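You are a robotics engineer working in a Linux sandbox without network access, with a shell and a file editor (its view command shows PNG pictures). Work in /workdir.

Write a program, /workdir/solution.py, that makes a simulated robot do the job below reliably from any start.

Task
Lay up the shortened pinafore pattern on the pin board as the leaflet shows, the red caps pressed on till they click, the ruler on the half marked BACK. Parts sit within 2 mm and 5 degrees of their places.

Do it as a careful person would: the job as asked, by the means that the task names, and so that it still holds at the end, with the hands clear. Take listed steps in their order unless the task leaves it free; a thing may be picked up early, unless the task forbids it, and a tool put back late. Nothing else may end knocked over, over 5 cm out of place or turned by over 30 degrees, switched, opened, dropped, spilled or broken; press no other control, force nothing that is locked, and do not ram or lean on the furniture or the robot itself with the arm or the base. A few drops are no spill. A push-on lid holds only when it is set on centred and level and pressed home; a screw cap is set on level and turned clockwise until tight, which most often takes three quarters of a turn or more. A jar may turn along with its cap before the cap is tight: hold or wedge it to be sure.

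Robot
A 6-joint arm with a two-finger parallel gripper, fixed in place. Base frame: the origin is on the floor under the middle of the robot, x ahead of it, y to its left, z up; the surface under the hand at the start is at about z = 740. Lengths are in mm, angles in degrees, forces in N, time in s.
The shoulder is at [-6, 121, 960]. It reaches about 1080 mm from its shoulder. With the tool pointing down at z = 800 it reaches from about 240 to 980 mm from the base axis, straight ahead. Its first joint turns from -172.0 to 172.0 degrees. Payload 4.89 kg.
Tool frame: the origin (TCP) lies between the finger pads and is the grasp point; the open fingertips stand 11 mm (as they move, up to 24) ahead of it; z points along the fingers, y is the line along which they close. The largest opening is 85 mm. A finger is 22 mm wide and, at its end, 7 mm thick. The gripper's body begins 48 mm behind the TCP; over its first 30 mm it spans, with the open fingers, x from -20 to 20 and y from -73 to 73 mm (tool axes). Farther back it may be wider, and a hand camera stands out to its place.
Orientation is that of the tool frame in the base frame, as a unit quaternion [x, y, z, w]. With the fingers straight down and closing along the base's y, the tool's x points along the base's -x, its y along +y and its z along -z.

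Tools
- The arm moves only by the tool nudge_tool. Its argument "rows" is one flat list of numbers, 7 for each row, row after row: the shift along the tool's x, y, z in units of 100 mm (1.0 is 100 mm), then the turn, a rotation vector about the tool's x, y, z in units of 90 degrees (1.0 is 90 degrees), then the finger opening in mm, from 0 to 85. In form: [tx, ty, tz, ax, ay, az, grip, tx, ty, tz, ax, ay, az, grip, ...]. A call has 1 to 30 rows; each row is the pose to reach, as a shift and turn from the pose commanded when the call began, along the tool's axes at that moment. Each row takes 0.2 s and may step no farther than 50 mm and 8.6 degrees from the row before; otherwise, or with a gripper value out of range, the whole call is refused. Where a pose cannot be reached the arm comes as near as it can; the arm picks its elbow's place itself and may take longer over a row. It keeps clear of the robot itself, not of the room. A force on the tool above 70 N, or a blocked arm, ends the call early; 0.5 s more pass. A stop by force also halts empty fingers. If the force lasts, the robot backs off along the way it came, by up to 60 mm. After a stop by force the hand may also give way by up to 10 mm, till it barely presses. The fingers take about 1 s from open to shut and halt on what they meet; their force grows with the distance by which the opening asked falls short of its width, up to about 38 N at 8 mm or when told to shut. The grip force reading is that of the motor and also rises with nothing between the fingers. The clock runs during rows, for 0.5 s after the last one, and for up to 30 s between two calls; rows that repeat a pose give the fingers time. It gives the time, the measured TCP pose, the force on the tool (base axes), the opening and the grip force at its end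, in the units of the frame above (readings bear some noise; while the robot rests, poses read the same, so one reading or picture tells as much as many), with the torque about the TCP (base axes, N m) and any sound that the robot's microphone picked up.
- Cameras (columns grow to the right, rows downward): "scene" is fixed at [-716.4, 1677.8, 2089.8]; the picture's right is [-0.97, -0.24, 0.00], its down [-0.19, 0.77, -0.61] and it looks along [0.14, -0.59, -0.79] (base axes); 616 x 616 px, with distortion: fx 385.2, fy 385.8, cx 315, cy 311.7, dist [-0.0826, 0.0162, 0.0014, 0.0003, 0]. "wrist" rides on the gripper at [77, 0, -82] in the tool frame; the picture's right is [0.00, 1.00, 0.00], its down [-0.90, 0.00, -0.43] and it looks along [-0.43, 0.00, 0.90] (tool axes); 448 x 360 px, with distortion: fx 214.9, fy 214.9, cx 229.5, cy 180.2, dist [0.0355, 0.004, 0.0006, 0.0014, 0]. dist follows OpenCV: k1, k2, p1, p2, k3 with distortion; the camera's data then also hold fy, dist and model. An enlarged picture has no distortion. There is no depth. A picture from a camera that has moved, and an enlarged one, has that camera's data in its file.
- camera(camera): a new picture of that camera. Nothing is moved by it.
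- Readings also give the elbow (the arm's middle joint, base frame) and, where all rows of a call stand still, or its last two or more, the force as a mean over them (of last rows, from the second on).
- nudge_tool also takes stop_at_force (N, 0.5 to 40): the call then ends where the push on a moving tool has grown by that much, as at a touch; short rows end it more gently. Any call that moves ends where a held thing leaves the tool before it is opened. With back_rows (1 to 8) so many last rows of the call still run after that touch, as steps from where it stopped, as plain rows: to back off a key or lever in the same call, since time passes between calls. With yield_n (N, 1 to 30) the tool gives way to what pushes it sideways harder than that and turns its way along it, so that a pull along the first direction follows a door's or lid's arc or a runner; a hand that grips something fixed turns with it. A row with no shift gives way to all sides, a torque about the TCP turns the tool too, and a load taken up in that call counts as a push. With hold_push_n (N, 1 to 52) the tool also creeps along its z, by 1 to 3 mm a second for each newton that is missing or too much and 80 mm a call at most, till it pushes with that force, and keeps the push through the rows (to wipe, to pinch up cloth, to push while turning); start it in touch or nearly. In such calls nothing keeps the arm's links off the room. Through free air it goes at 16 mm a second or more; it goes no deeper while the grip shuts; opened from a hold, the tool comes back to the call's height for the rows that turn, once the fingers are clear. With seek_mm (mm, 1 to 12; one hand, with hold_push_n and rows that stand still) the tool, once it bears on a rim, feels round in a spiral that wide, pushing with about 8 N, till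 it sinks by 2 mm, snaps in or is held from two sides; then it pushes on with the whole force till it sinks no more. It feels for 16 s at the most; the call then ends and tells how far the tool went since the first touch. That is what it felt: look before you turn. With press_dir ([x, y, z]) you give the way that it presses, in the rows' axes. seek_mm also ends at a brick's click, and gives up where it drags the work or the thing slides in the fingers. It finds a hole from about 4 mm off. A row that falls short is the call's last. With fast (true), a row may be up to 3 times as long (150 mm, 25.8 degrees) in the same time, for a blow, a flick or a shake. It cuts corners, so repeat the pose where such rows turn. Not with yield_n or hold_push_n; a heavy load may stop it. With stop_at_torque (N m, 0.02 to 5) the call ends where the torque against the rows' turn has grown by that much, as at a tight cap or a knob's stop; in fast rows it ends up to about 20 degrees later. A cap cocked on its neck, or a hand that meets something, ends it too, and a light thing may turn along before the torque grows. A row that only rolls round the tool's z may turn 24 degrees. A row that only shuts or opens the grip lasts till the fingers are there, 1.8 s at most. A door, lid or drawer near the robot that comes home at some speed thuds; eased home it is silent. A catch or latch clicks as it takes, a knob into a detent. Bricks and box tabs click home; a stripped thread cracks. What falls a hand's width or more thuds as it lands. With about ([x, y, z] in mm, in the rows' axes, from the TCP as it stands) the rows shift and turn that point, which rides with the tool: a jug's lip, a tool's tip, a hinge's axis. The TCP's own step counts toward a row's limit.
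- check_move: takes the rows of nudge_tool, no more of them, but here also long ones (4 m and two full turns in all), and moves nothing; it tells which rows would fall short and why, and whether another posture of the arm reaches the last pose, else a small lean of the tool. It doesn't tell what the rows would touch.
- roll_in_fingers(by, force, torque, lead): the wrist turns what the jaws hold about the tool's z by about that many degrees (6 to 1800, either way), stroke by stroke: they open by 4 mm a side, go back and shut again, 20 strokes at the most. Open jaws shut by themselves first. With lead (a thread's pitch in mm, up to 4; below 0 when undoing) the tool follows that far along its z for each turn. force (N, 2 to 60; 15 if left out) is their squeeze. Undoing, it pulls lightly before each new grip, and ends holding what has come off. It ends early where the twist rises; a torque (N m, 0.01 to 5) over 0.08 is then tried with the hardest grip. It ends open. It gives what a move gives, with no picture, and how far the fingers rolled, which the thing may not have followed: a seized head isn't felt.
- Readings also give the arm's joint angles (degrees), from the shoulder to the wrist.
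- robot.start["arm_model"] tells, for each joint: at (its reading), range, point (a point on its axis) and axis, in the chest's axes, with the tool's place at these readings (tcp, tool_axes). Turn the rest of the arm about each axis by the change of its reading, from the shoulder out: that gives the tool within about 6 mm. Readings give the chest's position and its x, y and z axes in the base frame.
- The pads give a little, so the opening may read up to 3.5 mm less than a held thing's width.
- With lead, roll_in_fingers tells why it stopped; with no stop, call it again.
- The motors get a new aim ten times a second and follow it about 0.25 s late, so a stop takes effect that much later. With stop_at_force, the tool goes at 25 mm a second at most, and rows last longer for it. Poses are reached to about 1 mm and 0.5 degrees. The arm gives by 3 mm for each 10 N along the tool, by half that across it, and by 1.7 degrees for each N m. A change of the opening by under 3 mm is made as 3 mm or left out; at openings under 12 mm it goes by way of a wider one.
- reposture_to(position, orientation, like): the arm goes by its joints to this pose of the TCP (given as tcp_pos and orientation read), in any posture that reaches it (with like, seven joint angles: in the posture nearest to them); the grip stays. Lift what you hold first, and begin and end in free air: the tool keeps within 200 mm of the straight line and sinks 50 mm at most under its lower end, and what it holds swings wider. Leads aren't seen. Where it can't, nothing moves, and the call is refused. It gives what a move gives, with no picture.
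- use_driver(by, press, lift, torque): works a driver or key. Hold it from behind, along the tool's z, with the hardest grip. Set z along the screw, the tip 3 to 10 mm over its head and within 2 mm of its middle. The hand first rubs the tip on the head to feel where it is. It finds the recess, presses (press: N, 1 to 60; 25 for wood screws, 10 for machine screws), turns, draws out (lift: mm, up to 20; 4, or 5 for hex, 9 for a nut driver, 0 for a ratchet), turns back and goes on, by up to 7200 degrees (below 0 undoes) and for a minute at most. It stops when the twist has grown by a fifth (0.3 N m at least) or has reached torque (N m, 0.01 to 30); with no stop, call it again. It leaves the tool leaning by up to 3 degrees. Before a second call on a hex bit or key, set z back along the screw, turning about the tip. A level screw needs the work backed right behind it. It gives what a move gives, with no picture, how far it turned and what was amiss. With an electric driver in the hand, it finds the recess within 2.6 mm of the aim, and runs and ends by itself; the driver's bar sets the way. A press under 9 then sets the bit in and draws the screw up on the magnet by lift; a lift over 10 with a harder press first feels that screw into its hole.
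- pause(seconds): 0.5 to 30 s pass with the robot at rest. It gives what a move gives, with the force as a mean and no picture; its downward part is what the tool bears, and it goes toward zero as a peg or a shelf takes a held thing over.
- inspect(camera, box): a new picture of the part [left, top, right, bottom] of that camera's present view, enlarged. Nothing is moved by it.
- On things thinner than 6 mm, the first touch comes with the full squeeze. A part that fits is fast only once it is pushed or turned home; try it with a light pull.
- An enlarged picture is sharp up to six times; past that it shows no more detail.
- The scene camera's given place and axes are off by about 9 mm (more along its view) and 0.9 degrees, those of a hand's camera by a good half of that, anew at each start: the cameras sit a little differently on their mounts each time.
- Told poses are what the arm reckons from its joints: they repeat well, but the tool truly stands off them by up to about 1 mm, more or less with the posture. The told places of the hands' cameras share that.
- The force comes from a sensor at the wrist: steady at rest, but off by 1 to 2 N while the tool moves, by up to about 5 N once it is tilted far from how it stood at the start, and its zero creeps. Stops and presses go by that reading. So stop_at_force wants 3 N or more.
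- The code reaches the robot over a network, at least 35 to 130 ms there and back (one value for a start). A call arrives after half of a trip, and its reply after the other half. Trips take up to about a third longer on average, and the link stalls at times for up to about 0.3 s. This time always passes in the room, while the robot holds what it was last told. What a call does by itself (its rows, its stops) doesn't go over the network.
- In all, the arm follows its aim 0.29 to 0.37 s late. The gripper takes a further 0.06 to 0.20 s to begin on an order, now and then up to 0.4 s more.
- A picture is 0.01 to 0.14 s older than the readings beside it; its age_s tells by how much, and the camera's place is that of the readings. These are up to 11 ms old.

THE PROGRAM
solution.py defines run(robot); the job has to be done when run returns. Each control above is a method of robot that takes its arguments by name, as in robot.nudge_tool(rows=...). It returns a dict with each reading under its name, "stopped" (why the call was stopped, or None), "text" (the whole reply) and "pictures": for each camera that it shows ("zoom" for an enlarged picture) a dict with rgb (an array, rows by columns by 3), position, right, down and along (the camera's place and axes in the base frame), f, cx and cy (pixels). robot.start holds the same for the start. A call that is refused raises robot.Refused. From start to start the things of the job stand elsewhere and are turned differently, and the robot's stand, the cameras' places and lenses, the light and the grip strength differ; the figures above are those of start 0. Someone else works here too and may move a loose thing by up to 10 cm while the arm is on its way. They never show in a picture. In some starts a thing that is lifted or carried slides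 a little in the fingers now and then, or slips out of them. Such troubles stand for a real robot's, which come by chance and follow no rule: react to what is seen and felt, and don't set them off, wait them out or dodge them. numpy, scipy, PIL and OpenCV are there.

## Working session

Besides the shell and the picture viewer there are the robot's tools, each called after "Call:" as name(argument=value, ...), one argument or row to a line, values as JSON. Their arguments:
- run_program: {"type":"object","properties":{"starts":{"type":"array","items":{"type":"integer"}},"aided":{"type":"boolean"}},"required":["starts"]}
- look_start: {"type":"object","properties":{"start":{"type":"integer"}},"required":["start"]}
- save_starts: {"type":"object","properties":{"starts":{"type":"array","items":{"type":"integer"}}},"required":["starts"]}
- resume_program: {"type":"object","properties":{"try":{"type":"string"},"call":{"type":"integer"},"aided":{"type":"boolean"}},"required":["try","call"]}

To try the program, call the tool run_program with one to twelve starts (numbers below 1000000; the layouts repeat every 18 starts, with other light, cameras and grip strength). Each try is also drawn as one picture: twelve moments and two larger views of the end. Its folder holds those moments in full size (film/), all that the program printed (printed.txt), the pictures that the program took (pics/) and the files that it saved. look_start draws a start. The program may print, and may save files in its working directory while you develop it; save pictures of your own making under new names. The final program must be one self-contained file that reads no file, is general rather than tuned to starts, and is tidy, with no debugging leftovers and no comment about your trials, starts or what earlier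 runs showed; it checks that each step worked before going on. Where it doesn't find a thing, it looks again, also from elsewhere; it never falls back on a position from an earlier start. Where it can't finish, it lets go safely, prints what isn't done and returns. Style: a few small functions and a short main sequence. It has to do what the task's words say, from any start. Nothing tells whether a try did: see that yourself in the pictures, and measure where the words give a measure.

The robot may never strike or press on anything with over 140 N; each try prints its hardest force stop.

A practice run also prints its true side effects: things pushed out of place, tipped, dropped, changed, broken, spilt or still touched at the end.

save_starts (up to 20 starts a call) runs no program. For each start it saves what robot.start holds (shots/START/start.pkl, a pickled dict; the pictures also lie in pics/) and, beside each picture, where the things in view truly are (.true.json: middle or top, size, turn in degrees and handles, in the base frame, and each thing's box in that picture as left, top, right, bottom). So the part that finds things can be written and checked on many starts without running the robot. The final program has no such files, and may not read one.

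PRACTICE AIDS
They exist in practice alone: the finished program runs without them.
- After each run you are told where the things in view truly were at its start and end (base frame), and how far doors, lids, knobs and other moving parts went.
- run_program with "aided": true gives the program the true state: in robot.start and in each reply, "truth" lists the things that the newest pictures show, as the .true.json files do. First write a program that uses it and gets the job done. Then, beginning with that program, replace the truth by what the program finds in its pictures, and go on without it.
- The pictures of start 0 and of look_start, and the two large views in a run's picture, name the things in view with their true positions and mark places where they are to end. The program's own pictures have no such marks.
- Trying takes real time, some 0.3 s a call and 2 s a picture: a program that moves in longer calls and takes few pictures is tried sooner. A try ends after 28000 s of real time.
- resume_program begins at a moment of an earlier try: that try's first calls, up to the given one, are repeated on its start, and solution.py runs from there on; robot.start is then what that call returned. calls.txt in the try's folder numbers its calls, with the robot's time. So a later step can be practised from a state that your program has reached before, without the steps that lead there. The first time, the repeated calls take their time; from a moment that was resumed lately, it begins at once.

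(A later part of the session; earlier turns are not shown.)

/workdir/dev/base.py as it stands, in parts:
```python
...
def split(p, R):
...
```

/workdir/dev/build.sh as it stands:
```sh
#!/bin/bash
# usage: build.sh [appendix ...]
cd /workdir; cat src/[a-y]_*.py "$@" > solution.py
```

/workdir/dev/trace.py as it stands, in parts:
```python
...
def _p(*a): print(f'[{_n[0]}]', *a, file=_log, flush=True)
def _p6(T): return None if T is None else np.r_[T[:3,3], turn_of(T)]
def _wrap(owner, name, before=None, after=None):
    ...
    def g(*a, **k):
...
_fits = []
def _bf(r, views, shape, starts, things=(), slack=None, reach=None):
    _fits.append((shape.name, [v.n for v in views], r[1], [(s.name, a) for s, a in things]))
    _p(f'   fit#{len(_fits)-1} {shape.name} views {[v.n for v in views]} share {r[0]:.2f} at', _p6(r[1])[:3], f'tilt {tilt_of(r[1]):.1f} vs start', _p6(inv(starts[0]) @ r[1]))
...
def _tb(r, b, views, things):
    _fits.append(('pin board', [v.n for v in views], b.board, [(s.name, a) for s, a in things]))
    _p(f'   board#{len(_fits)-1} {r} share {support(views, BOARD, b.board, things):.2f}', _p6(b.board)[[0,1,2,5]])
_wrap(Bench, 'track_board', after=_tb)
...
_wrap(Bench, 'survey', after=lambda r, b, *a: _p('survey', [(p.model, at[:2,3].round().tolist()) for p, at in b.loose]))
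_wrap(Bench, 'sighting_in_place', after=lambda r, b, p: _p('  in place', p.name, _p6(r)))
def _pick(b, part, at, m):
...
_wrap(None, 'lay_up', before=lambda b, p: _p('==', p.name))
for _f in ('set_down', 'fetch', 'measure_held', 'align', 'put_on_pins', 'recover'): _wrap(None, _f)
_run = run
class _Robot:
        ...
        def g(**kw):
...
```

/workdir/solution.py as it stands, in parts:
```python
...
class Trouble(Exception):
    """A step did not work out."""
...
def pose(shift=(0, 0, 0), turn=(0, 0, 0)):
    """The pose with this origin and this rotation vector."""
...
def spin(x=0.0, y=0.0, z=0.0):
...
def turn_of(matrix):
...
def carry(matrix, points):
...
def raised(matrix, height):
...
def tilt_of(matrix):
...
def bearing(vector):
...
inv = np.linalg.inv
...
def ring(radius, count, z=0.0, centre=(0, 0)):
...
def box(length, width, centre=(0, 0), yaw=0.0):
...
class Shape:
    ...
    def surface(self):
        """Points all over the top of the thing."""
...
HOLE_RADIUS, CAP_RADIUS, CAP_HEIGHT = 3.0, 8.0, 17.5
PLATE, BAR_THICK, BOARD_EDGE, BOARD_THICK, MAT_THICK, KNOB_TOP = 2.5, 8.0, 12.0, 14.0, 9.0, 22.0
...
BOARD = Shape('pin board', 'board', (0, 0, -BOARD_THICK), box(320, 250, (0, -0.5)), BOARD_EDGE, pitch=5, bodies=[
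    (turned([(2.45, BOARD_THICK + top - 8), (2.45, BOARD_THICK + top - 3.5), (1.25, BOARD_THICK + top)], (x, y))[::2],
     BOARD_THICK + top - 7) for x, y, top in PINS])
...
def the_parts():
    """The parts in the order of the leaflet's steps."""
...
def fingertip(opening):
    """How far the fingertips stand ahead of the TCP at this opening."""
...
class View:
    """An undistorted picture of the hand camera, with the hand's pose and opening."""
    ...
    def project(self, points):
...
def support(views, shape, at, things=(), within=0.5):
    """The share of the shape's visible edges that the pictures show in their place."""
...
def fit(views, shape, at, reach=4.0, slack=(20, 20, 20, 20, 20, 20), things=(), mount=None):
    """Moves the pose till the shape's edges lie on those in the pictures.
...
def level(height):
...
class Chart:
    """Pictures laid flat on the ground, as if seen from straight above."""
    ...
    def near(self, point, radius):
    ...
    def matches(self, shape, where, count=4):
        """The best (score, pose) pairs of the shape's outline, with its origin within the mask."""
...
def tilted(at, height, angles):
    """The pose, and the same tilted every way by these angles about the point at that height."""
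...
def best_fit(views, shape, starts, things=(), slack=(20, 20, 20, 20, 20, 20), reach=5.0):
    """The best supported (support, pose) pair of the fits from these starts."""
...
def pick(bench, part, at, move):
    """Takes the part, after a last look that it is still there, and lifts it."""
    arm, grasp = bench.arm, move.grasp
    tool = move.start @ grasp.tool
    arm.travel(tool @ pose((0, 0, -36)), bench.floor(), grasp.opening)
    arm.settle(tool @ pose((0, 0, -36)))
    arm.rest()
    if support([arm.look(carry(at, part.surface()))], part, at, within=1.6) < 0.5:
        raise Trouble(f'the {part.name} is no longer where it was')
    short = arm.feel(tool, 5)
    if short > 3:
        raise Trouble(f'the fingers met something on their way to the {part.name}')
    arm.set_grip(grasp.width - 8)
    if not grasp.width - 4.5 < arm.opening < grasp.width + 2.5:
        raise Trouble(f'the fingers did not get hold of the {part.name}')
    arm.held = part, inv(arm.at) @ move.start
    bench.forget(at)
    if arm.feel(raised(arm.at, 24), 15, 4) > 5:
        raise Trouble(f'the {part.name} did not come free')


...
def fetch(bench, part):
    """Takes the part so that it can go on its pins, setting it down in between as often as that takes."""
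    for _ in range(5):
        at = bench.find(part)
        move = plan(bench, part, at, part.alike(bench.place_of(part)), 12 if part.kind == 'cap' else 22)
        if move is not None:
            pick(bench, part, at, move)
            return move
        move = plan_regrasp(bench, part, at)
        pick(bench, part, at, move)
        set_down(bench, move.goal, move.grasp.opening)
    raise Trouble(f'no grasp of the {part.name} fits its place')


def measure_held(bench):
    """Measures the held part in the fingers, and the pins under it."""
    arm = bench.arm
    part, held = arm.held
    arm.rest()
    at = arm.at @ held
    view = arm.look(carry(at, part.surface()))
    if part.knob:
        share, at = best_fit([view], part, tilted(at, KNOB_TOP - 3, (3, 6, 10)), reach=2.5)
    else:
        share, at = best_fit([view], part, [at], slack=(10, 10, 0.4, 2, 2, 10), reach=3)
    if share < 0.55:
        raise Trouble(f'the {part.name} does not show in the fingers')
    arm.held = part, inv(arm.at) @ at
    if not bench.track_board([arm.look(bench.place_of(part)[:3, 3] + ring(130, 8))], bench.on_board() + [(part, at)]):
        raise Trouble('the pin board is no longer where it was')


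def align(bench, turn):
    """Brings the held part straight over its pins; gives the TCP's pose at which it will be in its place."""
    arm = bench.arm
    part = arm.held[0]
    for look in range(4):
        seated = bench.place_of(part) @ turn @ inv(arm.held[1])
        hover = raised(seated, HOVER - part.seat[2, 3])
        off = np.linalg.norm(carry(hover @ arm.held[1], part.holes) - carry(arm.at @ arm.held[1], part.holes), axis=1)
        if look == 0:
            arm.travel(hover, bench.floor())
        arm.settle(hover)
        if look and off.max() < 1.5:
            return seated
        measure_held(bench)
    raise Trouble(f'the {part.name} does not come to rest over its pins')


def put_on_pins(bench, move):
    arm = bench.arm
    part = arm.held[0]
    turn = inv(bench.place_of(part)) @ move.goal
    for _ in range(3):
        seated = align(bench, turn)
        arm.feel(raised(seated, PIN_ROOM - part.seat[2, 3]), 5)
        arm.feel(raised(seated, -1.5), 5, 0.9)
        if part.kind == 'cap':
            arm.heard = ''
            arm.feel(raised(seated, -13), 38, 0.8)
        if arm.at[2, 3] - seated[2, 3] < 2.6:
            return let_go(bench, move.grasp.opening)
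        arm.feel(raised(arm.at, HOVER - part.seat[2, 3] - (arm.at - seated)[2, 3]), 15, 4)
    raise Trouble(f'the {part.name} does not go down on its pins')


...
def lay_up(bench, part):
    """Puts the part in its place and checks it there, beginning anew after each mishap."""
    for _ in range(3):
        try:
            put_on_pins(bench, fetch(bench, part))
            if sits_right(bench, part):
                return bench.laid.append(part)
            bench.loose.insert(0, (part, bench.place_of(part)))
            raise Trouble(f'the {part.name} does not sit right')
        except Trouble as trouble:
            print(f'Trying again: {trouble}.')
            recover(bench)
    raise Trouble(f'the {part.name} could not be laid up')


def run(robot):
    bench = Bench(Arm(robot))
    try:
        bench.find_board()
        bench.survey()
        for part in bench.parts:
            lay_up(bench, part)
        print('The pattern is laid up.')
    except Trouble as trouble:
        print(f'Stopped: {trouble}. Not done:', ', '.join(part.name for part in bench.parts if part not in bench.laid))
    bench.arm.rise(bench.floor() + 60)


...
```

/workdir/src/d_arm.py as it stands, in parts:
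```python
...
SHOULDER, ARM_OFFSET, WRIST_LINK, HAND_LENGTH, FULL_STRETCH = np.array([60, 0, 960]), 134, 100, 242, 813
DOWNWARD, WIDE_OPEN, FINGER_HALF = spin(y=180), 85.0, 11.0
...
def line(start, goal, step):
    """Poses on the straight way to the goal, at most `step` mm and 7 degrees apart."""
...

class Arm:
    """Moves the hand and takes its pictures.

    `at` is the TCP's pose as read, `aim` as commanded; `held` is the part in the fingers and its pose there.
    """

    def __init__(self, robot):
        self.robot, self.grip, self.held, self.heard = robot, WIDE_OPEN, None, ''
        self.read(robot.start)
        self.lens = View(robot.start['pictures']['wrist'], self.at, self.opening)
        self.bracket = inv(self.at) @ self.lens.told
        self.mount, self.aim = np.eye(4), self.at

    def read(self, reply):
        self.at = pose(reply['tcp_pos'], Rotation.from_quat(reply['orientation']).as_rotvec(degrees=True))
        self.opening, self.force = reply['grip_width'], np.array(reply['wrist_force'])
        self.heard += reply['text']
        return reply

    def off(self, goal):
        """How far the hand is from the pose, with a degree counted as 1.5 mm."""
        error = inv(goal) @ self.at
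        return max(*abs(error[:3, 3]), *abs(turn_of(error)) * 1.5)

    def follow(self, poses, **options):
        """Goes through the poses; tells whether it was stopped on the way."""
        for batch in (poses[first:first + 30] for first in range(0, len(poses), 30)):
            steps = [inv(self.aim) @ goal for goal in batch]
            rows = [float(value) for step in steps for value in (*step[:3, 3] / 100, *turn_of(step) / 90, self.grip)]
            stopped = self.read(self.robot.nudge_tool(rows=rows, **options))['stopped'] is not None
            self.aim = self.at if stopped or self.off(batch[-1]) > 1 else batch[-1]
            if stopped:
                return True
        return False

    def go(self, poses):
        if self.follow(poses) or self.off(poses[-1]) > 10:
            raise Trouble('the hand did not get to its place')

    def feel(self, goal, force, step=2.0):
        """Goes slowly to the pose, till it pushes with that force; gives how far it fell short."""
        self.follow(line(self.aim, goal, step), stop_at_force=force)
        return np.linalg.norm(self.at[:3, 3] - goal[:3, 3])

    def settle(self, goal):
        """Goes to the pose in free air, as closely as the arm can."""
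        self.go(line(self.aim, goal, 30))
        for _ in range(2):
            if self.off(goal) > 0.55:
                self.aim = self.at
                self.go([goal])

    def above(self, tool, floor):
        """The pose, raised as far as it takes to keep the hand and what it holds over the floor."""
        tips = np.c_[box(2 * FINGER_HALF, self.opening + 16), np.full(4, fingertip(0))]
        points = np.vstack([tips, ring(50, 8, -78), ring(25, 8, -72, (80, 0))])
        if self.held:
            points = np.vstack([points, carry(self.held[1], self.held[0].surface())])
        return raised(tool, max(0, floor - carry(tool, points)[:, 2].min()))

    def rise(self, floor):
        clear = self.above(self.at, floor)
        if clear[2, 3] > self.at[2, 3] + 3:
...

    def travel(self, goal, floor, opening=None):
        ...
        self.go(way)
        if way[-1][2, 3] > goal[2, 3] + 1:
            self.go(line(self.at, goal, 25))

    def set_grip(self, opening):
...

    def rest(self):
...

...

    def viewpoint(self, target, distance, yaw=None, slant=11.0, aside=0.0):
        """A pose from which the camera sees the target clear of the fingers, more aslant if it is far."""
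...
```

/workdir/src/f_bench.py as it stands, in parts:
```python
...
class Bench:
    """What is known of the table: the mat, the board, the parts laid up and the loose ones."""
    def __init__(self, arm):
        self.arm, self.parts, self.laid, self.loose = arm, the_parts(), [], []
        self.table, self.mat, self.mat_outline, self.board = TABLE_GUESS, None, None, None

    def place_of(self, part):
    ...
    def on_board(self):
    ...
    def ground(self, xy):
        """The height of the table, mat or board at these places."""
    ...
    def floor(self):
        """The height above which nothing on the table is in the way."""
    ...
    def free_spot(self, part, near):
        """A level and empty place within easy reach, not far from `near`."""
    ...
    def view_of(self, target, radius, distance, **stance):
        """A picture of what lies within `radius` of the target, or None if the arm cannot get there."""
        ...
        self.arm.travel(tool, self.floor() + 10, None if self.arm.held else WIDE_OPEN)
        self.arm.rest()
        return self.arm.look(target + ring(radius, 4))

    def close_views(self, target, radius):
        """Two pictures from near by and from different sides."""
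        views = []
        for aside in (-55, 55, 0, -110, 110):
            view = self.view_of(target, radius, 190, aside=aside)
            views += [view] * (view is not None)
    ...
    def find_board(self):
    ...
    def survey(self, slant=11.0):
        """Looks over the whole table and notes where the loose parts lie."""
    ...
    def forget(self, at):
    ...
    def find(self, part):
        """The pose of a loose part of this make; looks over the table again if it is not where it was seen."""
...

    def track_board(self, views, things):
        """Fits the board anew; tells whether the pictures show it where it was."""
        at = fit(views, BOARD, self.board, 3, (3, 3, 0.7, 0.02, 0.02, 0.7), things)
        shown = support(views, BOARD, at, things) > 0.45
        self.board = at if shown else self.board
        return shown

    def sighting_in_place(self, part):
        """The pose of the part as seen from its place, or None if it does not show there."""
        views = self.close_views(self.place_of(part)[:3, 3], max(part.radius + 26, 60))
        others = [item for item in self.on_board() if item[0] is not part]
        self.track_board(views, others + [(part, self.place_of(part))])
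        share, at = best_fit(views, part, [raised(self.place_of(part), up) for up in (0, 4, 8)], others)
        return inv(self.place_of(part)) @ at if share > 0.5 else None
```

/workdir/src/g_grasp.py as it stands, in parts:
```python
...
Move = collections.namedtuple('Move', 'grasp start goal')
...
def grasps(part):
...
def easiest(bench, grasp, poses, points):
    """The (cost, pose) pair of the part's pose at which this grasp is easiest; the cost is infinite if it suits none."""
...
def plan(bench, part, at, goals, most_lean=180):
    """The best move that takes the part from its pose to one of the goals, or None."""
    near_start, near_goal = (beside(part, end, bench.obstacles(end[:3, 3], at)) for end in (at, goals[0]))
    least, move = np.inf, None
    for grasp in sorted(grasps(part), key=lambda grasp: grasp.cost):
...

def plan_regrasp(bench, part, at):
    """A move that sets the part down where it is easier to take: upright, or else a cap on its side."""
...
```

```bash
cd /workdir && python3 - <<'E'
p='src/d_arm.py'; s=open(p).read()
old=s[s.index("class Arm:"):s.index("    def viewpoint(")]
new='''class Arm:
    """Moves the hand and takes its pictures.

    `at` is the TCP's pose as read, `aim` as commanded; `held` is the part in the fingers and its pose there.
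    """

    def __init__(self, robot):
        self.robot, self.grip, self.held, self.clicked = robot, WIDE_OPEN, None, False
        self.read(robot.start)
        self.lens = View(robot.start['pictures']['wrist'], self.at, self.opening)
        self.bracket = inv(self.at) @ self.lens.told
        self.mount, self.aim = np.eye(4), self.at

    def read(self, reply):
        self.at = pose(reply['tcp_pos'], Rotation.from_quat(reply['orientation']).as_rotvec(degrees=True))
        self.opening, self.force = reply['grip_width'], np.array(reply['wrist_force'])
        self.clicked |= 'snap' in reply['text'] or 'click' in reply['text']
        return reply

    def off(self, goal):
        """How far the hand is from the pose, with a degree counted as 1.5 mm."""
        error = inv(goal) @ self.at
        return max(*abs(error[:3, 3]), *abs(turn_of(error)) * 1.5)

    def follow(self, poses, **options):
        """Goes through the poses; tells whether it was stopped on the way."""
        for batch in (poses[first:first + 30] for first in range(0, len(poses), 30)):
            steps = [inv(self.aim) @ goal for goal in batch]
            rows = [float(value) for step in steps for value in (*step[:3, 3] / 100, *turn_of(step) / 90, self.grip)]
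            try:
                stopped = self.read(self.robot.nudge_tool(rows=rows, **options))['stopped'] is not None
            except self.robot.Refused as refusal:
                raise Trouble(f'a move was refused ({refusal})') from refusal
            self.aim = self.at if stopped else batch[-1]
            if stopped:
                return True
        return False

    def go(self, poses):
        """Goes through poses in free air."""
        stopped = self.follow(poses)
        if self.off(self.aim) > 1:
            self.aim = self.at
        if stopped or self.off(poses[-1]) > 10:
            raise Trouble('the hand was stopped on its way')

    def feel(self, goal, force, step=2.0):
        """Goes slowly to the pose, till it pushes with that force; gives how far it fell short."""
        self.follow(line(self.aim, goal, step), stop_at_force=force)
        return np.linalg.norm(self.at[:3, 3] - goal[:3, 3])

    def settle(self, goal):
        """Goes to the pose in free air, as closely as the arm can."""
        self.go(line(self.aim, goal, 30))
        for _ in range(2):
            if self.off(goal) > 0.55:
                self.aim = self.at
                self.go([goal])

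    def above(self, tool, floor):
        """The pose, raised as far as it takes to keep the hand and what it holds over the floor."""
        tips = np.c_[box(2 * FINGER_HALF, self.opening + 16), np.full(4, fingertip(0))]
        points = np.vstack([tips, ring(50, 8, -78), ring(25, 8, -72, (80, 0))])
        if self.held:
            points = np.vstack([points, carry(self.held[1], self.held[0].surface())])
        return raised(tool, max(0, floor - carry(tool, points)[:, 2].min()))

    def rise(self, floor):
        clear = self.above(self.aim, floor)
        if clear[2, 3] > self.aim[2, 3] + 3:
            self.go(line(self.aim, clear, 25))

    def travel(self, goal, floor, opening=None):
        """Goes up, across over the floor and down to the pose, and sets the opening on the way across."""
        self.rise(floor)
        self.grip = self.grip if opening is None else opening
        way = [self.above(tool, floor) for tool in line(self.aim, self.above(goal, floor), 35)]
        self.go(way)
        self.go(line(self.aim, goal, 25)) if way[-1][2, 3] > goal[2, 3] + 1 else None

    def set_grip(self, opening):
        self.grip = opening
        self.follow([self.aim] * 3)

    def look(self, points):
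        """A picture that frames the points, taken at rest."""
        self.read(self.robot.pause(seconds=0.5))
        self.lens.camera, size = self.at @ self.bracket @ self.mount, np.array(self.lens.rgb.shape[1::-1], float)
        pixels = np.clip(self.lens.project(points), 0, size)
        span = size * np.clip(np.max((np.ptp(pixels, axis=0) + 16) / size), 1 / 5, 1)
        low = np.clip((pixels.min(axis=0) + pixels.max(axis=0) - span) / 2, 0, size - span)
        reply = self.robot.inspect(camera='wrist', box=[int(value) for value in (*low, *(low + span))])
        view = View(reply['pictures']['zoom'], self.at, self.opening)
        view.camera = view.told @ self.mount
        return view

'''
new=new.replace("        self.go(line(self.aim, goal, 25)) if way[-1][2, 3] > goal[2, 3] + 1 else None\n","        if way[-1][2, 3] > goal[2, 3] + 1:\n            self.go(line(self.aim, goal, 25))\n")
s=s.replace(old,new); open(p,'w').write(s)

p='src/f_bench.py'; s=open(p).read()
s=s.replace("        self.arm.rest()\n","")
s=s.replace("self.arm, self.parts, self.laid, self.loose = arm, the_parts(), [], []","self.arm, self.parts, self.laid, self.loose, self.setbacks = arm, the_parts(), [], [], 0")
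old=s[s.index("    def track_board("):]
new='''    def track_board(self, views, things):
        """Fits the board anew, as the arm sees it from where it is now."""
        at = fit(views, BOARD, self.board, 3, (3, 3, 0.7, 0.02, 0.02, 0.7), things)
        if support(views, BOARD, at, things) < 0.45:
            raise Trouble('the pin board is no longer where it was')
        self.board = at

    def follow_board(self):
        """Finds the board again, which may have been moved."""
        views = self.close_views(self.board[:3, 3], 300, 400)
        chart = Chart(views, self.board[:3, 3], (340, 340), level(self.table + MAT_THICK + BOARD_EDGE), 2.0)
        starts = [self.board] + [pose((*at[:2, 3], self.board[2, 3]), (0, 0, bearing(at[:3, 0]) + half))
                                 for _, at in chart.matches(BOARD, chart.near(self.board[:3, 3], 130), 2)
                                 for half in (0, 180)]
        alike = [at for at in starts if at[:3, 0] @ self.board[:3, 0] > 0]
        self.board = best_fit(views, BOARD, alike, slack=(20, 20, 0.3, 0.02, 0.02, 5))[1]

    def shows_in_place(self, part):
        """Whether the part is seen to lie flat on its pins."""
        views = self.close_views(self.place_of(part)[:3, 3], max(part.radius + 26, 60))
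        others = [item for item in self.on_board() if item[0] is not part]
        self.track_board(views, others + [(part, self.place_of(part))])
        share, at = best_fit(views, part, [self.place_of(part)], others, (5, 5, 2, 2, 2, 5), 2)
        errors = carry(inv(self.place_of(part)) @ at, part.holes) - part.holes
        return share > 0.55 and np.all(abs(errors) < (1.8, 1.8, 3)) and tilt_of(at) < 5

    def note_laid(self, part):
        self.laid.append(part)
        self.loose = [item for item in self.loose if np.linalg.norm((item[1] - self.place_of(part))[:3, 3]) > 10]


'''
s=s.replace(old,new)
s=s.replace('''    def close_views(self, target, radius):
        """Two pictures from near by and from different sides."""''','''    def close_views(self, target, radius, distance=190):
        """Two pictures from different sides."""''').replace("view = self.view_of(target, radius, 190, aside=aside)","view = self.view_of(target, radius, distance, aside=aside)")
open(p,'w').write(s)

p='src/g_grasp.py'; s=open(p).read()
old=s[s.index("    least, move = np.inf, None"):s.index("def plan_regrasp")]
new='''    least, move, dice = np.inf, None, np.random.default_rng(bench.setbacks)
    for grasp in sorted(grasps(part), key=lambda grasp: grasp.cost):
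        hidden = max(0, -carry(inv(grasp.tool), part.holes)[:, 0].min()) / 60
        cost = grasp.cost + hidden + dice.uniform(0, 2 * min(bench.setbacks, 4))
        if cost < least and 180 - tilt_of(grasp.tool) <= most_lean:
            taking, start = easiest(bench, grasp, part.alike(at), near_start)
            leaving, goal = easiest(bench, grasp, goals if start is not None else [], near_goal)
            if cost + taking + leaving < least:
                least, move = cost + taking + leaving, Move(grasp, start, goal)
    return move


'''
s=s.replace(old,new)
s=s.replace('''"""The best move that takes the part from its pose to one of the goals, or None."""''','''"""The best move that takes the part from its pose to one of the goals, or None; setbacks vary the choice."""''')
open(p,'w').write(s)
E
cat > src/h_steps.py <<'E'
# ---------------------------------------------------------------- the steps

HOVER, OVER_THE_PINS, ATTEMPTS = 45.0, 25.0, 10


def let_go(bench, opening):
    """Opens the fingers and draws them back; notes where the part was left."""
    arm = bench.arm
    if arm.held:
        bench.loose.insert(0, (arm.held[0], arm.at @ arm.held[1]))
    arm.set_grip(min(opening, WIDE_OPEN))
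    arm.held = None
    arm.go(line(arm.aim, arm.aim @ pose((0, 0, -25)), 8))


def lift(bench, height):
    """Lifts the held part, but lets go of it if it sticks."""
    arm, part = bench.arm, bench.arm.held[0]
    if arm.feel(raised(arm.aim, height), 6, 4) > 5:
        let_go(bench, arm.grip + 16)
        raise Trouble(f'the {part.name} did not come along')


def pick(bench, part, at, move):
    """Takes the part, after a last look that it is still there, and lifts it."""
    arm, grasp = bench.arm, move.grasp
    tool = move.start @ grasp.tool
    arm.travel(tool @ pose((0, 0, -36)), bench.floor(), grasp.opening)
    arm.settle(tool @ pose((0, 0, -36)))
    if support([arm.look(carry(at, part.surface()))], part, at, within=1.6) < 0.5:
        raise Trouble(f'the {part.name} is no longer where it was')
    if arm.feel(tool, 5) > 3:
        raise Trouble(f'the fingers met something on their way to the {part.name}')
    arm.set_grip(grasp.width - 8)
    if not grasp.width - 4.5 < arm.opening < grasp.width + 2.5:
        let_go(bench, grasp.opening)
        raise Trouble(f'the fingers did not get hold of the {part.name}')
    arm.held = part, inv(arm.at) @ move.start
    bench.forget(at)
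    lift(bench, 24)


def set_down(bench, goal, opening):
    """Lowers the held part onto a free place till it touches, and lets go."""
    arm = bench.arm
    over = arm.above(goal @ inv(arm.held[1]), bench.ground(goal[None, :2, 3])[0] + 18)
    arm.travel(over, bench.floor())
    arm.feel(raised(over, -22), 4, 1.0)
    let_go(bench, opening)


def fetch(bench, part):
    """Takes the part so that it can go on its pins, setting it down in between as often as that takes."""
    for _ in range(5):
        at = bench.find(part)
        move = plan(bench, part, at, part.alike(bench.place_of(part)), 12 if part.kind == 'cap' else 22)
        if move is not None:
            pick(bench, part, at, move)
            return move
        move = plan_regrasp(bench, part, at)
        pick(bench, part, at, move)
        set_down(bench, move.goal, move.grasp.opening)
    raise Trouble(f'no grasp of the {part.name} fits its place')


def measure_held(bench):
    """Measures the held part in the fingers, and the pins under it."""
    arm = bench.arm
    part, held = arm.held
    view = arm.look(carry(arm.at @ held, part.surface()))
    starts = tilted(arm.at @ held, KNOB_TOP - 3, (3, 6, 10) if part.knob else ())
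    starts += [arm.at @ pose(slide) @ held for slide in ((0, 0, 4), (4, 0, 0), (-4, 0, 0), (0, 0, 8))]
    share, at = best_fit([view], part, starts, slack=(10,) * 6 if part.knob else (10, 10, 0.4, 2, 2, 10), reach=2.5)
    if share < 0.55:
        raise Trouble(f'the {part.name} does not show in the fingers')
    arm.held = part, inv(arm.at) @ at
    bench.track_board([arm.look(bench.place_of(part)[:3, 3] + ring(130, 8))], bench.on_board() + [(part, at)])


def align(bench, turn):
    """Brings the held part straight over its pins; gives the TCP's pose at which it will be in its place."""
    arm, part = bench.arm, bench.arm.held[0]
    for look in range(4):
        if look:
            measure_held(bench)
        seated = bench.place_of(part) @ turn @ inv(arm.held[1])
        hover = raised(seated, HOVER - part.seat[2, 3])
        way = carry(hover @ arm.held[1], part.holes) - carry(arm.at @ arm.held[1], part.holes)
        if not look:
            arm.travel(hover, bench.floor())
        arm.settle(hover)
        if look and np.all(abs(way) < (1.3, 1.3, 3)):
            break
    return seated


def put_on_pins(bench, move):
    """Lowers the held part onto its pins; where it meets them instead, lifts it and aims again."""
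    arm, part = bench.arm, bench.arm.held[0]
    turn = inv(bench.place_of(part)) @ move.goal
    for _ in range(3):
        seated = align(bench, turn)
        arm.feel(raised(seated, OVER_THE_PINS - part.seat[2, 3]), 5)
        arm.feel(raised(seated, -1.5), 5, 0.9)
        if (arm.at - seated)[2, 3] < 2.8:
            return let_go(bench, move.grasp.opening)
        lift(bench, HOVER - part.seat[2, 3] - (arm.at - seated)[2, 3])
    raise Trouble(f'the {part.name} does not go down on its pins')


def press_home(bench, cap):
    """Presses on the cap with the shut fingertips, harder and harder till it clicks."""
    arm = bench.arm
    top = bench.place_of(cap)[:3, 3] + [0, 0, CAP_HEIGHT + fingertip(0)]
    tool = pose(top, (0, 0, bearing(top - SHOULDER))) @ DOWNWARD
    arm.travel(raised(tool, 10), bench.floor(), 0)
    arm.settle(raised(tool, 10))
    for depth in (2, 5, 8, 11, 14):
        if not arm.clicked:
            arm.feel(raised(tool, -depth), 30, 0.8)
    arm.go(line(arm.aim, raised(tool, 10), 5))
    if not arm.clicked:
        raise Trouble(f'the {cap.name} did not click')


def free_hand(bench):
    """Sets what is still in the fingers on a free place, or notes where it fell."""
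    arm = bench.arm
    if arm.held:
        arm.set_grip(arm.grip)
        part, at = arm.held[0], arm.at @ arm.held[1]
        if arm.opening > arm.grip + 3:
            spot = bench.free_spot(part, at[:3, 3])
            swing = spin(z=bearing(spot[:3, 3] - SHOULDER) - bearing(at[:3, 3] - SHOULDER))
            set_down(bench, spot @ swing @ pose(-at[:3, 3]) @ at, arm.opening + 10)
        else:
            bench.loose.insert(0, (part, pose((*at[:2, 3], bench.ground(at[None, :2, 3])[0]))))
            arm.held = None
    arm.rise(bench.floor())


def lay_up(bench, part):
    """Puts the part in its place till it is seen there, beginning anew after each mishap."""
    bench.arm.clicked, upset = False, False
    for bench.setbacks in range(ATTEMPTS):
        try:
            if upset:
                free_hand(bench)
                bench.follow_board()
            upset = False
            if bench.setbacks and bench.shows_in_place(part):
                if part.kind == 'cap':
                    press_home(bench, part)
                return bench.note_laid(part)
            put_on_pins(bench, fetch(bench, part))
        except Trouble as trouble:
            print(f'Trying again: {trouble}.')
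            upset = True
    raise Trouble(f'the {part.name} could not be laid up')


def withdraw(bench):
    """Leaves the hand empty and clear of the work."""
    try:
        free_hand(bench)
        bench.arm.rise(bench.floor() + 60)
    except Trouble as trouble:
        print(f'The hand is not clear: {trouble}.')


def run(robot):
    bench = Bench(Arm(robot))
    try:
        bench.find_board()
        bench.survey()
        for part in bench.parts:
            lay_up(bench, part)
        print('The pattern is laid up.')
    except Trouble as trouble:
        print(f'Stopped: {trouble}. Not done:', ', '.join(part.name for part in bench.parts if part not in bench.laid))
    withdraw(bench)
E
python3 - <<'E'
p='/workdir/dev/trace.py'; s=open(p).read()
s=s.replace("_p(f'   board#{len(_fits)-1} {r} share","_p(f'   board#{len(_fits)-1} share")
s=s.replace("_wrap(Bench, 'sighting_in_place', after=lambda r, b, p: _p('  in place', p.name, _p6(r)))","_wrap(Bench, 'shows_in_place', after=lambda r, b, p: _p('  in place', p.name, r, _p6(inv(b.place_of(p)) @ _fits[-1][2])))\n_wrap(Bench, 'follow_board', after=lambda r, b: _p('  follow_board', _p6(b.board)))\n_wrap(None, 'set_down', before=lambda b, g, o: _p('  set_down', g[:3,3].round(), f'tilt {tilt_of(g):.0f}'))\n_wrap(None, 'press_home', before=lambda b, c: _p('  press', b.arm.clicked))")
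s=s.replace("('set_down', 'fetch', 'measure_held', 'align', 'put_on_pins', 'recover')","('fetch', 'measure_held', 'align', 'put_on_pins', 'free_hand', 'lift')")
s=s.replace("_fits.append((shape.name, [v.n for v in views], r[1],","_fits.append((shape.name, [v.n for v in views], r[1],")
open(p,'w').write(s)
E
dev/build.sh dev/trace.py; python3 -c "exec(open('solution.py').read().split('# ---- dev')[0])"; python3 -m pyflakes solution.py 2>/dev/null | head
```

```text
(no output)
```

Call:
run_program(
  starts=[6,12,1,4,16,9],
  aided=true,
)

```text
start 6: the program ran to its end; ended at 858 s after 601 calls; force stops 0; side effects: none; picture: runs/020_start6/film.png
truly, at the start (base frame, mm): pin board middle [645.0, 260.0, 767.0], turned -90.0 degrees; back bodice template middle [711.0, 28.0, 760.0], turned -94.0 degrees; back skirt template middle [434.0, -69.0, 756.0], turned 103.0 degrees; back side strip middle [703.0, -46.0, 760.0], turned -112.0 degrees; joining bar middle [434.0, -212.0, 744.0], turned 27.0 degrees; front bodice template middle [711.0, 492.0, 760.0], turned -86.0 degrees; front skirt template middle [553.0, 507.0, 760.0], turned -93.0 degrees; front side strip middle [752.0, 629.0, 760.0], turned 143.0 degrees; joining bar middle [397.0, 565.0, 744.0], turned 169.0 degrees; seam ruler middle [705.0, -108.0, 760.0], turned -90.0 degrees; press cap middle [578.0, -219.0, 749.0], turned -37.0 degrees; press cap middle [556.0, 33.0, 758.0], turned 156.0 degrees; pattern work board middle [635.0, 260.0, 744.0], turned -90.0 degrees
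truly, at the end (base frame, mm): pin board middle [645.0, 260.0, 767.0], turned -90.0 degrees; back bodice template middle [694.0, 218.0, 774.0], turned -90.0 degrees; back skirt template middle [585.0, 199.0, 774.0], turned -90.0 degrees; back side strip middle [633.0, 159.0, 774.0], turned -90.0 degrees; joining bar middle [628.0, 279.0, 770.0], turned 90.0 degrees; front bodice template middle [694.0, 300.0, 774.0], turned -90.0 degrees; front skirt template middle [585.0, 321.0, 774.0], turned -90.0 degrees; front side strip middle [633.0, 362.0, 774.0], turned -90.0 degrees; joining bar middle [628.0, 239.0, 770.0], turned -90.0 degrees; seam ruler middle [625.0, 181.0, 777.0], turned -68.0 degrees; press cap middle [645.0, 240.0, 783.0], turned 3.0 degrees; press cap middle [609.0, 280.0, 783.0], turned 180.0 degrees; press cap middle [645.0, 280.0, 783.0], turned -86.0 degrees; press cap middle [609.0, 240.0, 783.0], turned 62.0 degrees; pattern work board middle [635.0, 260.0, 744.0], turned -90.0 degrees; pattern leaflet middle [915.0, 260.0, 873.0], turned -90.0 degrees
truly, parts that move: brown carton left bottom flap turns from 90 (shut) to 0 (open) degrees: 0 at the start, 0 to 0 on the way, 0 at the end; brown carton front bottom flap turns from 90 (shut) to 0 (open) degrees: 0 at the start, 0 to 0 on the way, 0 at the end; brown carton back bottom flap turns from 90 (shut) to 0 (open) degrees: 0 at the start, 0 to 0 on the way, 0 at the end
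The pattern is laid up.

start 12: the program ran to its end; ended at 888 s after 620 calls; force stops 0; side effects: none; picture: runs/020_start12/film.png
truly, at the start (base frame, mm): pin board middle [645.0, 410.0, 767.0], turned -90.0 degrees; back bodice template middle [711.0, 178.0, 760.0], turned -94.0 degrees; back skirt template middle [470.0, 181.0, 760.0], turned -175.0 degrees; back side strip middle [703.0, 104.0, 760.0], turned -112.0 degrees; joining bar middle [531.0, -60.0, 744.0], turned 152.0 degrees; front bodice template middle [711.0, 642.0, 760.0], turned -86.0 degrees; front skirt template middle [541.0, 649.0, 760.0], turned -168.0 degrees; front side strip middle [703.0, 715.0, 760.0], turned -68.0 degrees; joining bar middle [395.0, 806.0, 744.0], turned 144.0 degrees; seam ruler middle [705.0, 42.0, 760.0], turned -90.0 degrees; press cap middle [566.0, 157.0, 758.0], turned 172.0 degrees; press cap middle [566.0, 121.0, 758.0], turned -156.0 degrees; press cap middle [375.0, 647.0, 749.0], turned 53.0 degrees
truly, at the end (base frame, mm): pin board middle [645.0, 410.0, 767.0], turned -90.0 degrees; back bodice template middle [694.0, 369.0, 774.0], turned -90.0 degrees; back skirt template middle [585.0, 349.0, 774.0], turned -90.0 degrees; back side strip middle [633.0, 308.0, 774.0], turned -90.0 degrees; joining bar middle [627.0, 390.0, 770.0], turned 90.0 degrees; front bodice template middle [694.0, 451.0, 774.0], turned -90.0 degrees; front skirt template middle [585.0, 471.0, 774.0], turned -90.0 degrees; front side strip middle [633.0, 511.0, 774.0], turned -91.0 degrees; joining bar middle [627.0, 429.0, 770.0], turned 90.0 degrees; seam ruler middle [626.0, 332.0, 777.0], turned -68.0 degrees; press cap middle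 [645.0, 390.0, 783.0], turned -166.0 degrees; press cap middle [609.0, 430.0, 783.0], turned -131.0 degrees; press cap middle [645.0, 430.0, 783.0], turned 32.0 degrees; press cap middle [609.0, 390.0, 783.0], turned 146.0 degrees; pattern work board middle [635.0, 410.0, 744.0], turned -90.0 degrees; pattern leaflet middle [917.0, 485.0, 873.0], turned -90.0 degrees
Trying again: the fingers met something on their way to the back skirt cap.
The pattern is laid up.

start 1: the program ran to its end; ended at 1418 s after 921 calls; force stops 0; side effects: none; picture: runs/020_start1/film.png
truly, at the start (base frame, mm): pin board middle [695.0, 310.0, 767.0], turned -90.0 degrees; back bodice template middle [761.0, 78.0, 760.0], turned -94.0 degrees; back skirt template middle [462.0, -124.0, 751.0], turned 135.0 degrees; back side strip middle [753.0, 5.0, 760.0], turned -112.0 degrees; joining bar middle [527.0, 70.0, 753.0], turned 160.0 degrees; front bodice template middle [761.0, 543.0, 760.0], turned -86.0 degrees; front skirt template middle [541.0, 552.0, 760.0], turned -2.0 degrees; front side strip middle [764.0, 687.0, 760.0], turned 22.0 degrees; joining bar middle [610.0, 722.0, 750.0], turned -134.0 degrees; seam ruler middle [755.0, -58.0, 760.0], turned -90.0 degrees; press cap middle [620.0, -99.0, 748.0], turned -173.0 degrees; press cap middle [512.0, 11.0, 749.0], turned 113.0 degrees
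truly, at the end (base frame, mm): pin board middle [695.0, 310.0, 767.0], turned -90.0 degrees; back bodice template middle [743.0, 269.0, 774.0], turned -90.0 degrees; back skirt template middle [635.0, 249.0, 774.0], turned -90.0 degrees; back side strip middle [683.0, 208.0, 774.0], turned -90.0 degrees; front bodice template middle [743.0, 351.0, 774.0], turned -90.0 degrees; front skirt template middle [634.0, 371.0, 774.0], turned -90.0 degrees; front side strip middle [682.0, 411.0, 774.0], turned -90.0 degrees; seam ruler middle [755.0, -58.0, 760.0], turned -90.0 degrees; press cap middle [620.0, -99.0, 748.0], turned -173.0 degrees; pattern work board middle [685.0, 310.0, 744.0], turned -90.0 degrees
Trying again: the back side strip is no longer where it was.
Trying again: the fingers did not get hold of the back bodice cap.
Trying again: the fingers did not get hold of the back skirt cap.
Trying again: the fingers did not get hold of the back skirt cap.
Trying again: the fingers did not get hold of the back skirt cap.
Trying again: the fingers did not get hold of the back skirt cap.
Trying again: the fingers did not get hold of the back skirt cap.
Trying again: the fingers did not get hold of the back skirt cap.
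Trying again: the fingers did not get hold of the back skirt cap.
Trying again: the fingers did not get hold of the back skirt cap.
Trying again: the fingers did not get hold of the back skirt cap.
Trying again: the fingers did not get hold of the back skirt cap.
Stopped: the back skirt cap could not be laid up. Not done: back skirt cap, seam ruler

start 4: the program ran to its end; ended at 1170 s after 742 calls; force stops 0; side effects: none; picture: runs/020_start4/film.png
truly, at the start (base frame, mm): pin board middle [645.0, 410.0, 767.0], turned -90.0 degrees; back bodice template middle [711.0, 178.0, 760.0], turned -94.0 degrees; back skirt template middle [568.0, -83.0, 751.0], turned 18.0 degrees; back side strip middle [703.0, 105.0, 760.0], turned -112.0 degrees; joining bar middle [534.0, 50.0, 753.0], turned 31.0 degrees; front bodice template middle [710.0, 643.0, 760.0], turned -86.0 degrees; front skirt template middle [552.0, 657.0, 760.0], turned -93.0 degrees; front side strip middle [723.0, 805.0, 760.0], turned -108.0 degrees; joining bar middle [368.0, 664.0, 744.0], turned -17.0 degrees; seam ruler middle [705.0, 42.0, 760.0], turned -90.0 degrees; press cap middle [423.0, 61.0, 749.0], turned -153.0 degrees; press cap middle [455.0, 136.0, 748.0], turned -85.0 degrees; pattern work board middle [635.0, 410.0, 744.0], turned -90.0 degrees
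truly, at the end (base frame, mm): pin board middle [645.0, 410.0, 767.0], turned -90.0 degrees; back bodice template middle [694.0, 370.0, 774.0], turned -90.0 degrees; back skirt template middle [585.0, 349.0, 774.0], turned -90.0 degrees; back side strip middle [633.0, 308.0, 774.0], turned -90.0 degrees; joining bar middle [627.0, 390.0, 770.0], turned 90.0 degrees; front bodice template middle [694.0, 451.0, 774.0], turned -90.0 degrees; front skirt template middle [584.0, 471.0, 774.0], turned -90.0 degrees; front side strip middle [633.0, 512.0, 774.0], turned -90.0 degrees; joining bar middle [628.0, 430.0, 770.0], turned 90.0 degrees; seam ruler middle [625.0, 331.0, 777.0], turned -68.0 degrees; press cap middle [609.0, 430.0, 784.0], turned -146.0 degrees; press cap middle [609.0, 390.0, 783.0], turned -177.0 degrees; press cap middle [645.0, 430.0, 783.0], turned -171.0 degrees; press cap middle [645.0, 390.0, 783.0], turned -169.0 degrees; pattern work board middle [635.0, 410.0, 744.0], turned -90.0 degrees; pattern leaflet middle [915.0, 410.0, 873.0], turned -90.0 degrees
Trying again: the fingers did not get hold of the back bodice cap.
Trying again: the fingers did not get hold of the back skirt cap.
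The pattern is laid up.

start 16: the program ran to its end; ended at 1425 s after 974 calls; force stops 0; side effects: none; picture: runs/020_start16/film.png
truly, at the start (base frame, mm): pin board middle [645.0, 410.0, 767.0], turned -90.0 degrees; back bodice template middle [711.0, 178.0, 760.0], turned -94.0 degrees; back skirt template middle [553.0, 163.0, 760.0], turned -87.0 degrees; back side strip middle [703.0, 104.0, 760.0], turned -112.0 degrees; joining bar middle [525.0, -76.0, 744.0], turned -75.0 degrees; front bodice template middle [711.0, 642.0, 760.0], turned -86.0 degrees; front skirt template middle [553.0, 657.0, 760.0], turned -93.0 degrees; front side strip middle [703.0, 715.0, 760.0], turned -68.0 degrees; joining bar middle [325.0, 698.0, 744.0], turned -172.0 degrees; seam ruler middle [705.0, 42.0, 760.0], turned -90.0 degrees; press cap middle [448.0, 45.0, 749.0], turned -17.0 degrees
truly, at the end (base frame, mm): pin board middle [645.0, 410.0, 767.0], turned -90.0 degrees; back bodice template middle [694.0, 368.0, 774.0], turned -90.0 degrees; back skirt template middle [584.0, 348.0, 774.0], turned -90.0 degrees; back side strip middle [633.0, 308.0, 774.0], turned -90.0 degrees; joining bar middle [628.0, 430.0, 770.0], turned 90.0 degrees; front bodice template middle [693.0, 451.0, 774.0], turned -90.0 degrees; front skirt template middle [585.0, 472.0, 774.0], turned -90.0 degrees; front side strip middle [633.0, 512.0, 774.0], turned -90.0 degrees; joining bar middle [627.0, 390.0, 770.0], turned 90.0 degrees; seam ruler middle [705.0, 42.0, 760.0], turned -90.0 degrees; press cap middle [645.0, 430.0, 783.0], turned 43.0 degrees; press cap middle [557.0, 77.0, 757.0], turned 137.0 degrees; press cap middle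 [609.0, 430.0, 783.0], turned -161.0 degrees; press cap middle [645.0, 390.0, 783.0], turned -156.0 degrees; red tape gun middle [532.0, 102.0, 538.0], turned 10.0 degrees; packing tool board middle [535.0, 40.0, 504.0], turned -90.0 degrees
truly, parts that move: brown carton left bottom flap turns from 90 (shut) to 0 (open) degrees: 0 at the start, 0 to 0 on the way, 0 at the end; brown carton front bottom flap turns from 90 (shut) to 0 (open) degrees: 0 at the start, 0 to 0 on the way, 0 at the end; brown carton back bottom flap turns from 90 (shut) to 0 (open) degrees: 0 at the start, 0 to 0 on the way, 0 at the end
Trying again: the hand was stopped on its way.
Trying again: the fingers did not get hold of the front skirt cap.
Trying again: the fingers did not get hold of the back bodice cap.
Trying again: the fingers did not get hold of the back bodice cap.
Trying again: the fingers did not get hold of the back skirt cap.
Trying again: the fingers did not get hold of the back skirt cap.
Trying again: the fingers did not get hold of the back skirt cap.
Trying again: the fingers did not get hold of the back skirt cap.
Trying again: the fingers did not get hold of the back skirt cap.
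Trying again: the fingers did not get hold of the back skirt cap.
Trying again: the fingers did not get hold of the back skirt cap.
Trying again: the fingers did not get hold of the back skirt cap.
Trying again: the fingers did not get hold of the back skirt cap.
Trying again: the fingers did not get hold of the back skirt cap.
Stopped: the back skirt cap could not be laid up. Not done: back skirt cap, seam ruler

start 9: the program ran to its end; ended at 911 s after 670 calls; force stops 0; side effects: none; picture: runs/020_start9/film.png
truly, at the start (base frame, mm): pin board middle [695.0, 260.0, 767.0], turned -90.0 degrees; back bodice template middle [761.0, 28.0, 760.0], turned -94.0 degrees; back skirt template middle [569.0, -5.0, 760.0], turned -80.0 degrees; back side strip middle [753.0, -45.0, 760.0], turned -112.0 degrees; joining bar middle [453.0, -160.0, 744.0], turned 66.0 degrees; front bodice template middle [761.0, 493.0, 760.0], turned -86.0 degrees; front skirt template middle [602.0, 507.0, 760.0], turned -93.0 degrees; front side strip middle [753.0, 566.0, 760.0], turned -68.0 degrees; joining bar middle [506.0, 516.0, 749.0], turned 97.0 degrees; seam ruler middle [756.0, -147.0, 758.0], turned 83.0 degrees; press cap middle [461.0, 54.0, 749.0], turned 128.0 degrees; press cap middle [580.0, -136.0, 758.0], turned -162.0 degrees; pattern work board middle [685.0, 260.0, 744.0], turned -90.0 degrees
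truly, at the end (base frame, mm): pin board middle [695.0, 260.0, 767.0], turned -90.0 degrees; back bodice template middle [743.0, 219.0, 774.0], turned -90.0 degrees; back skirt template middle [635.0, 200.0, 774.0], turned -90.0 degrees; back side strip middle [683.0, 158.0, 774.0], turned -90.0 degrees; joining bar middle [677.0, 280.0, 770.0], turned -90.0 degrees; front bodice template middle [744.0, 302.0, 774.0], turned -90.0 degrees; front skirt template middle [635.0, 321.0, 774.0], turned -90.0 degrees; front side strip middle [683.0, 361.0, 774.0], turned -90.0 degrees; joining bar middle [677.0, 241.0, 770.0], turned 90.0 degrees; seam ruler middle [676.0, 182.0, 777.0], turned 112.0 degrees; press cap middle [659.0, 280.0, 783.0], turned 158.0 degrees; press cap middle [695.0, 240.0, 783.0], turned -126.0 degrees; press cap middle [695.0, 280.0, 783.0], turned 30.0 degrees; press cap middle [659.0, 240.0, 784.0], turned 133.0 degrees; pattern work board middle [685.0, 260.0, 744.0], turned -90.0 degrees; pattern leaflet middle [960.0, 246.0, 873.0], turned -90.0 degrees
Trying again: the front skirt is no longer where it was.
The pattern is laid up.
```

```bash
cd /workdir && wc -l src/*.py && ls runs | tail -30
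```

```text
   64 src/a_geom.py
  167 src/b_shapes.py
  117 src/c_vision.py
  147 src/d_arm.py
  159 src/e_search.py
  225 src/f_bench.py
   99 src/g_grasp.py
  181 src/h_steps.py
 1159 total
012_start10
012_start3
012_start4
012_start5
012_start6
012_start7
012_start8
012_start9
013_start11
013_start12
013_start13
013_start14
013_start15
013_start16
013_start17
014_start16
015_start6
016_start6
017_start6
018_start6
019_start10
019_start12
019_start2
019_start6
020_start1
020_start12
020_start16
020_start4
020_start6
020_start9
```

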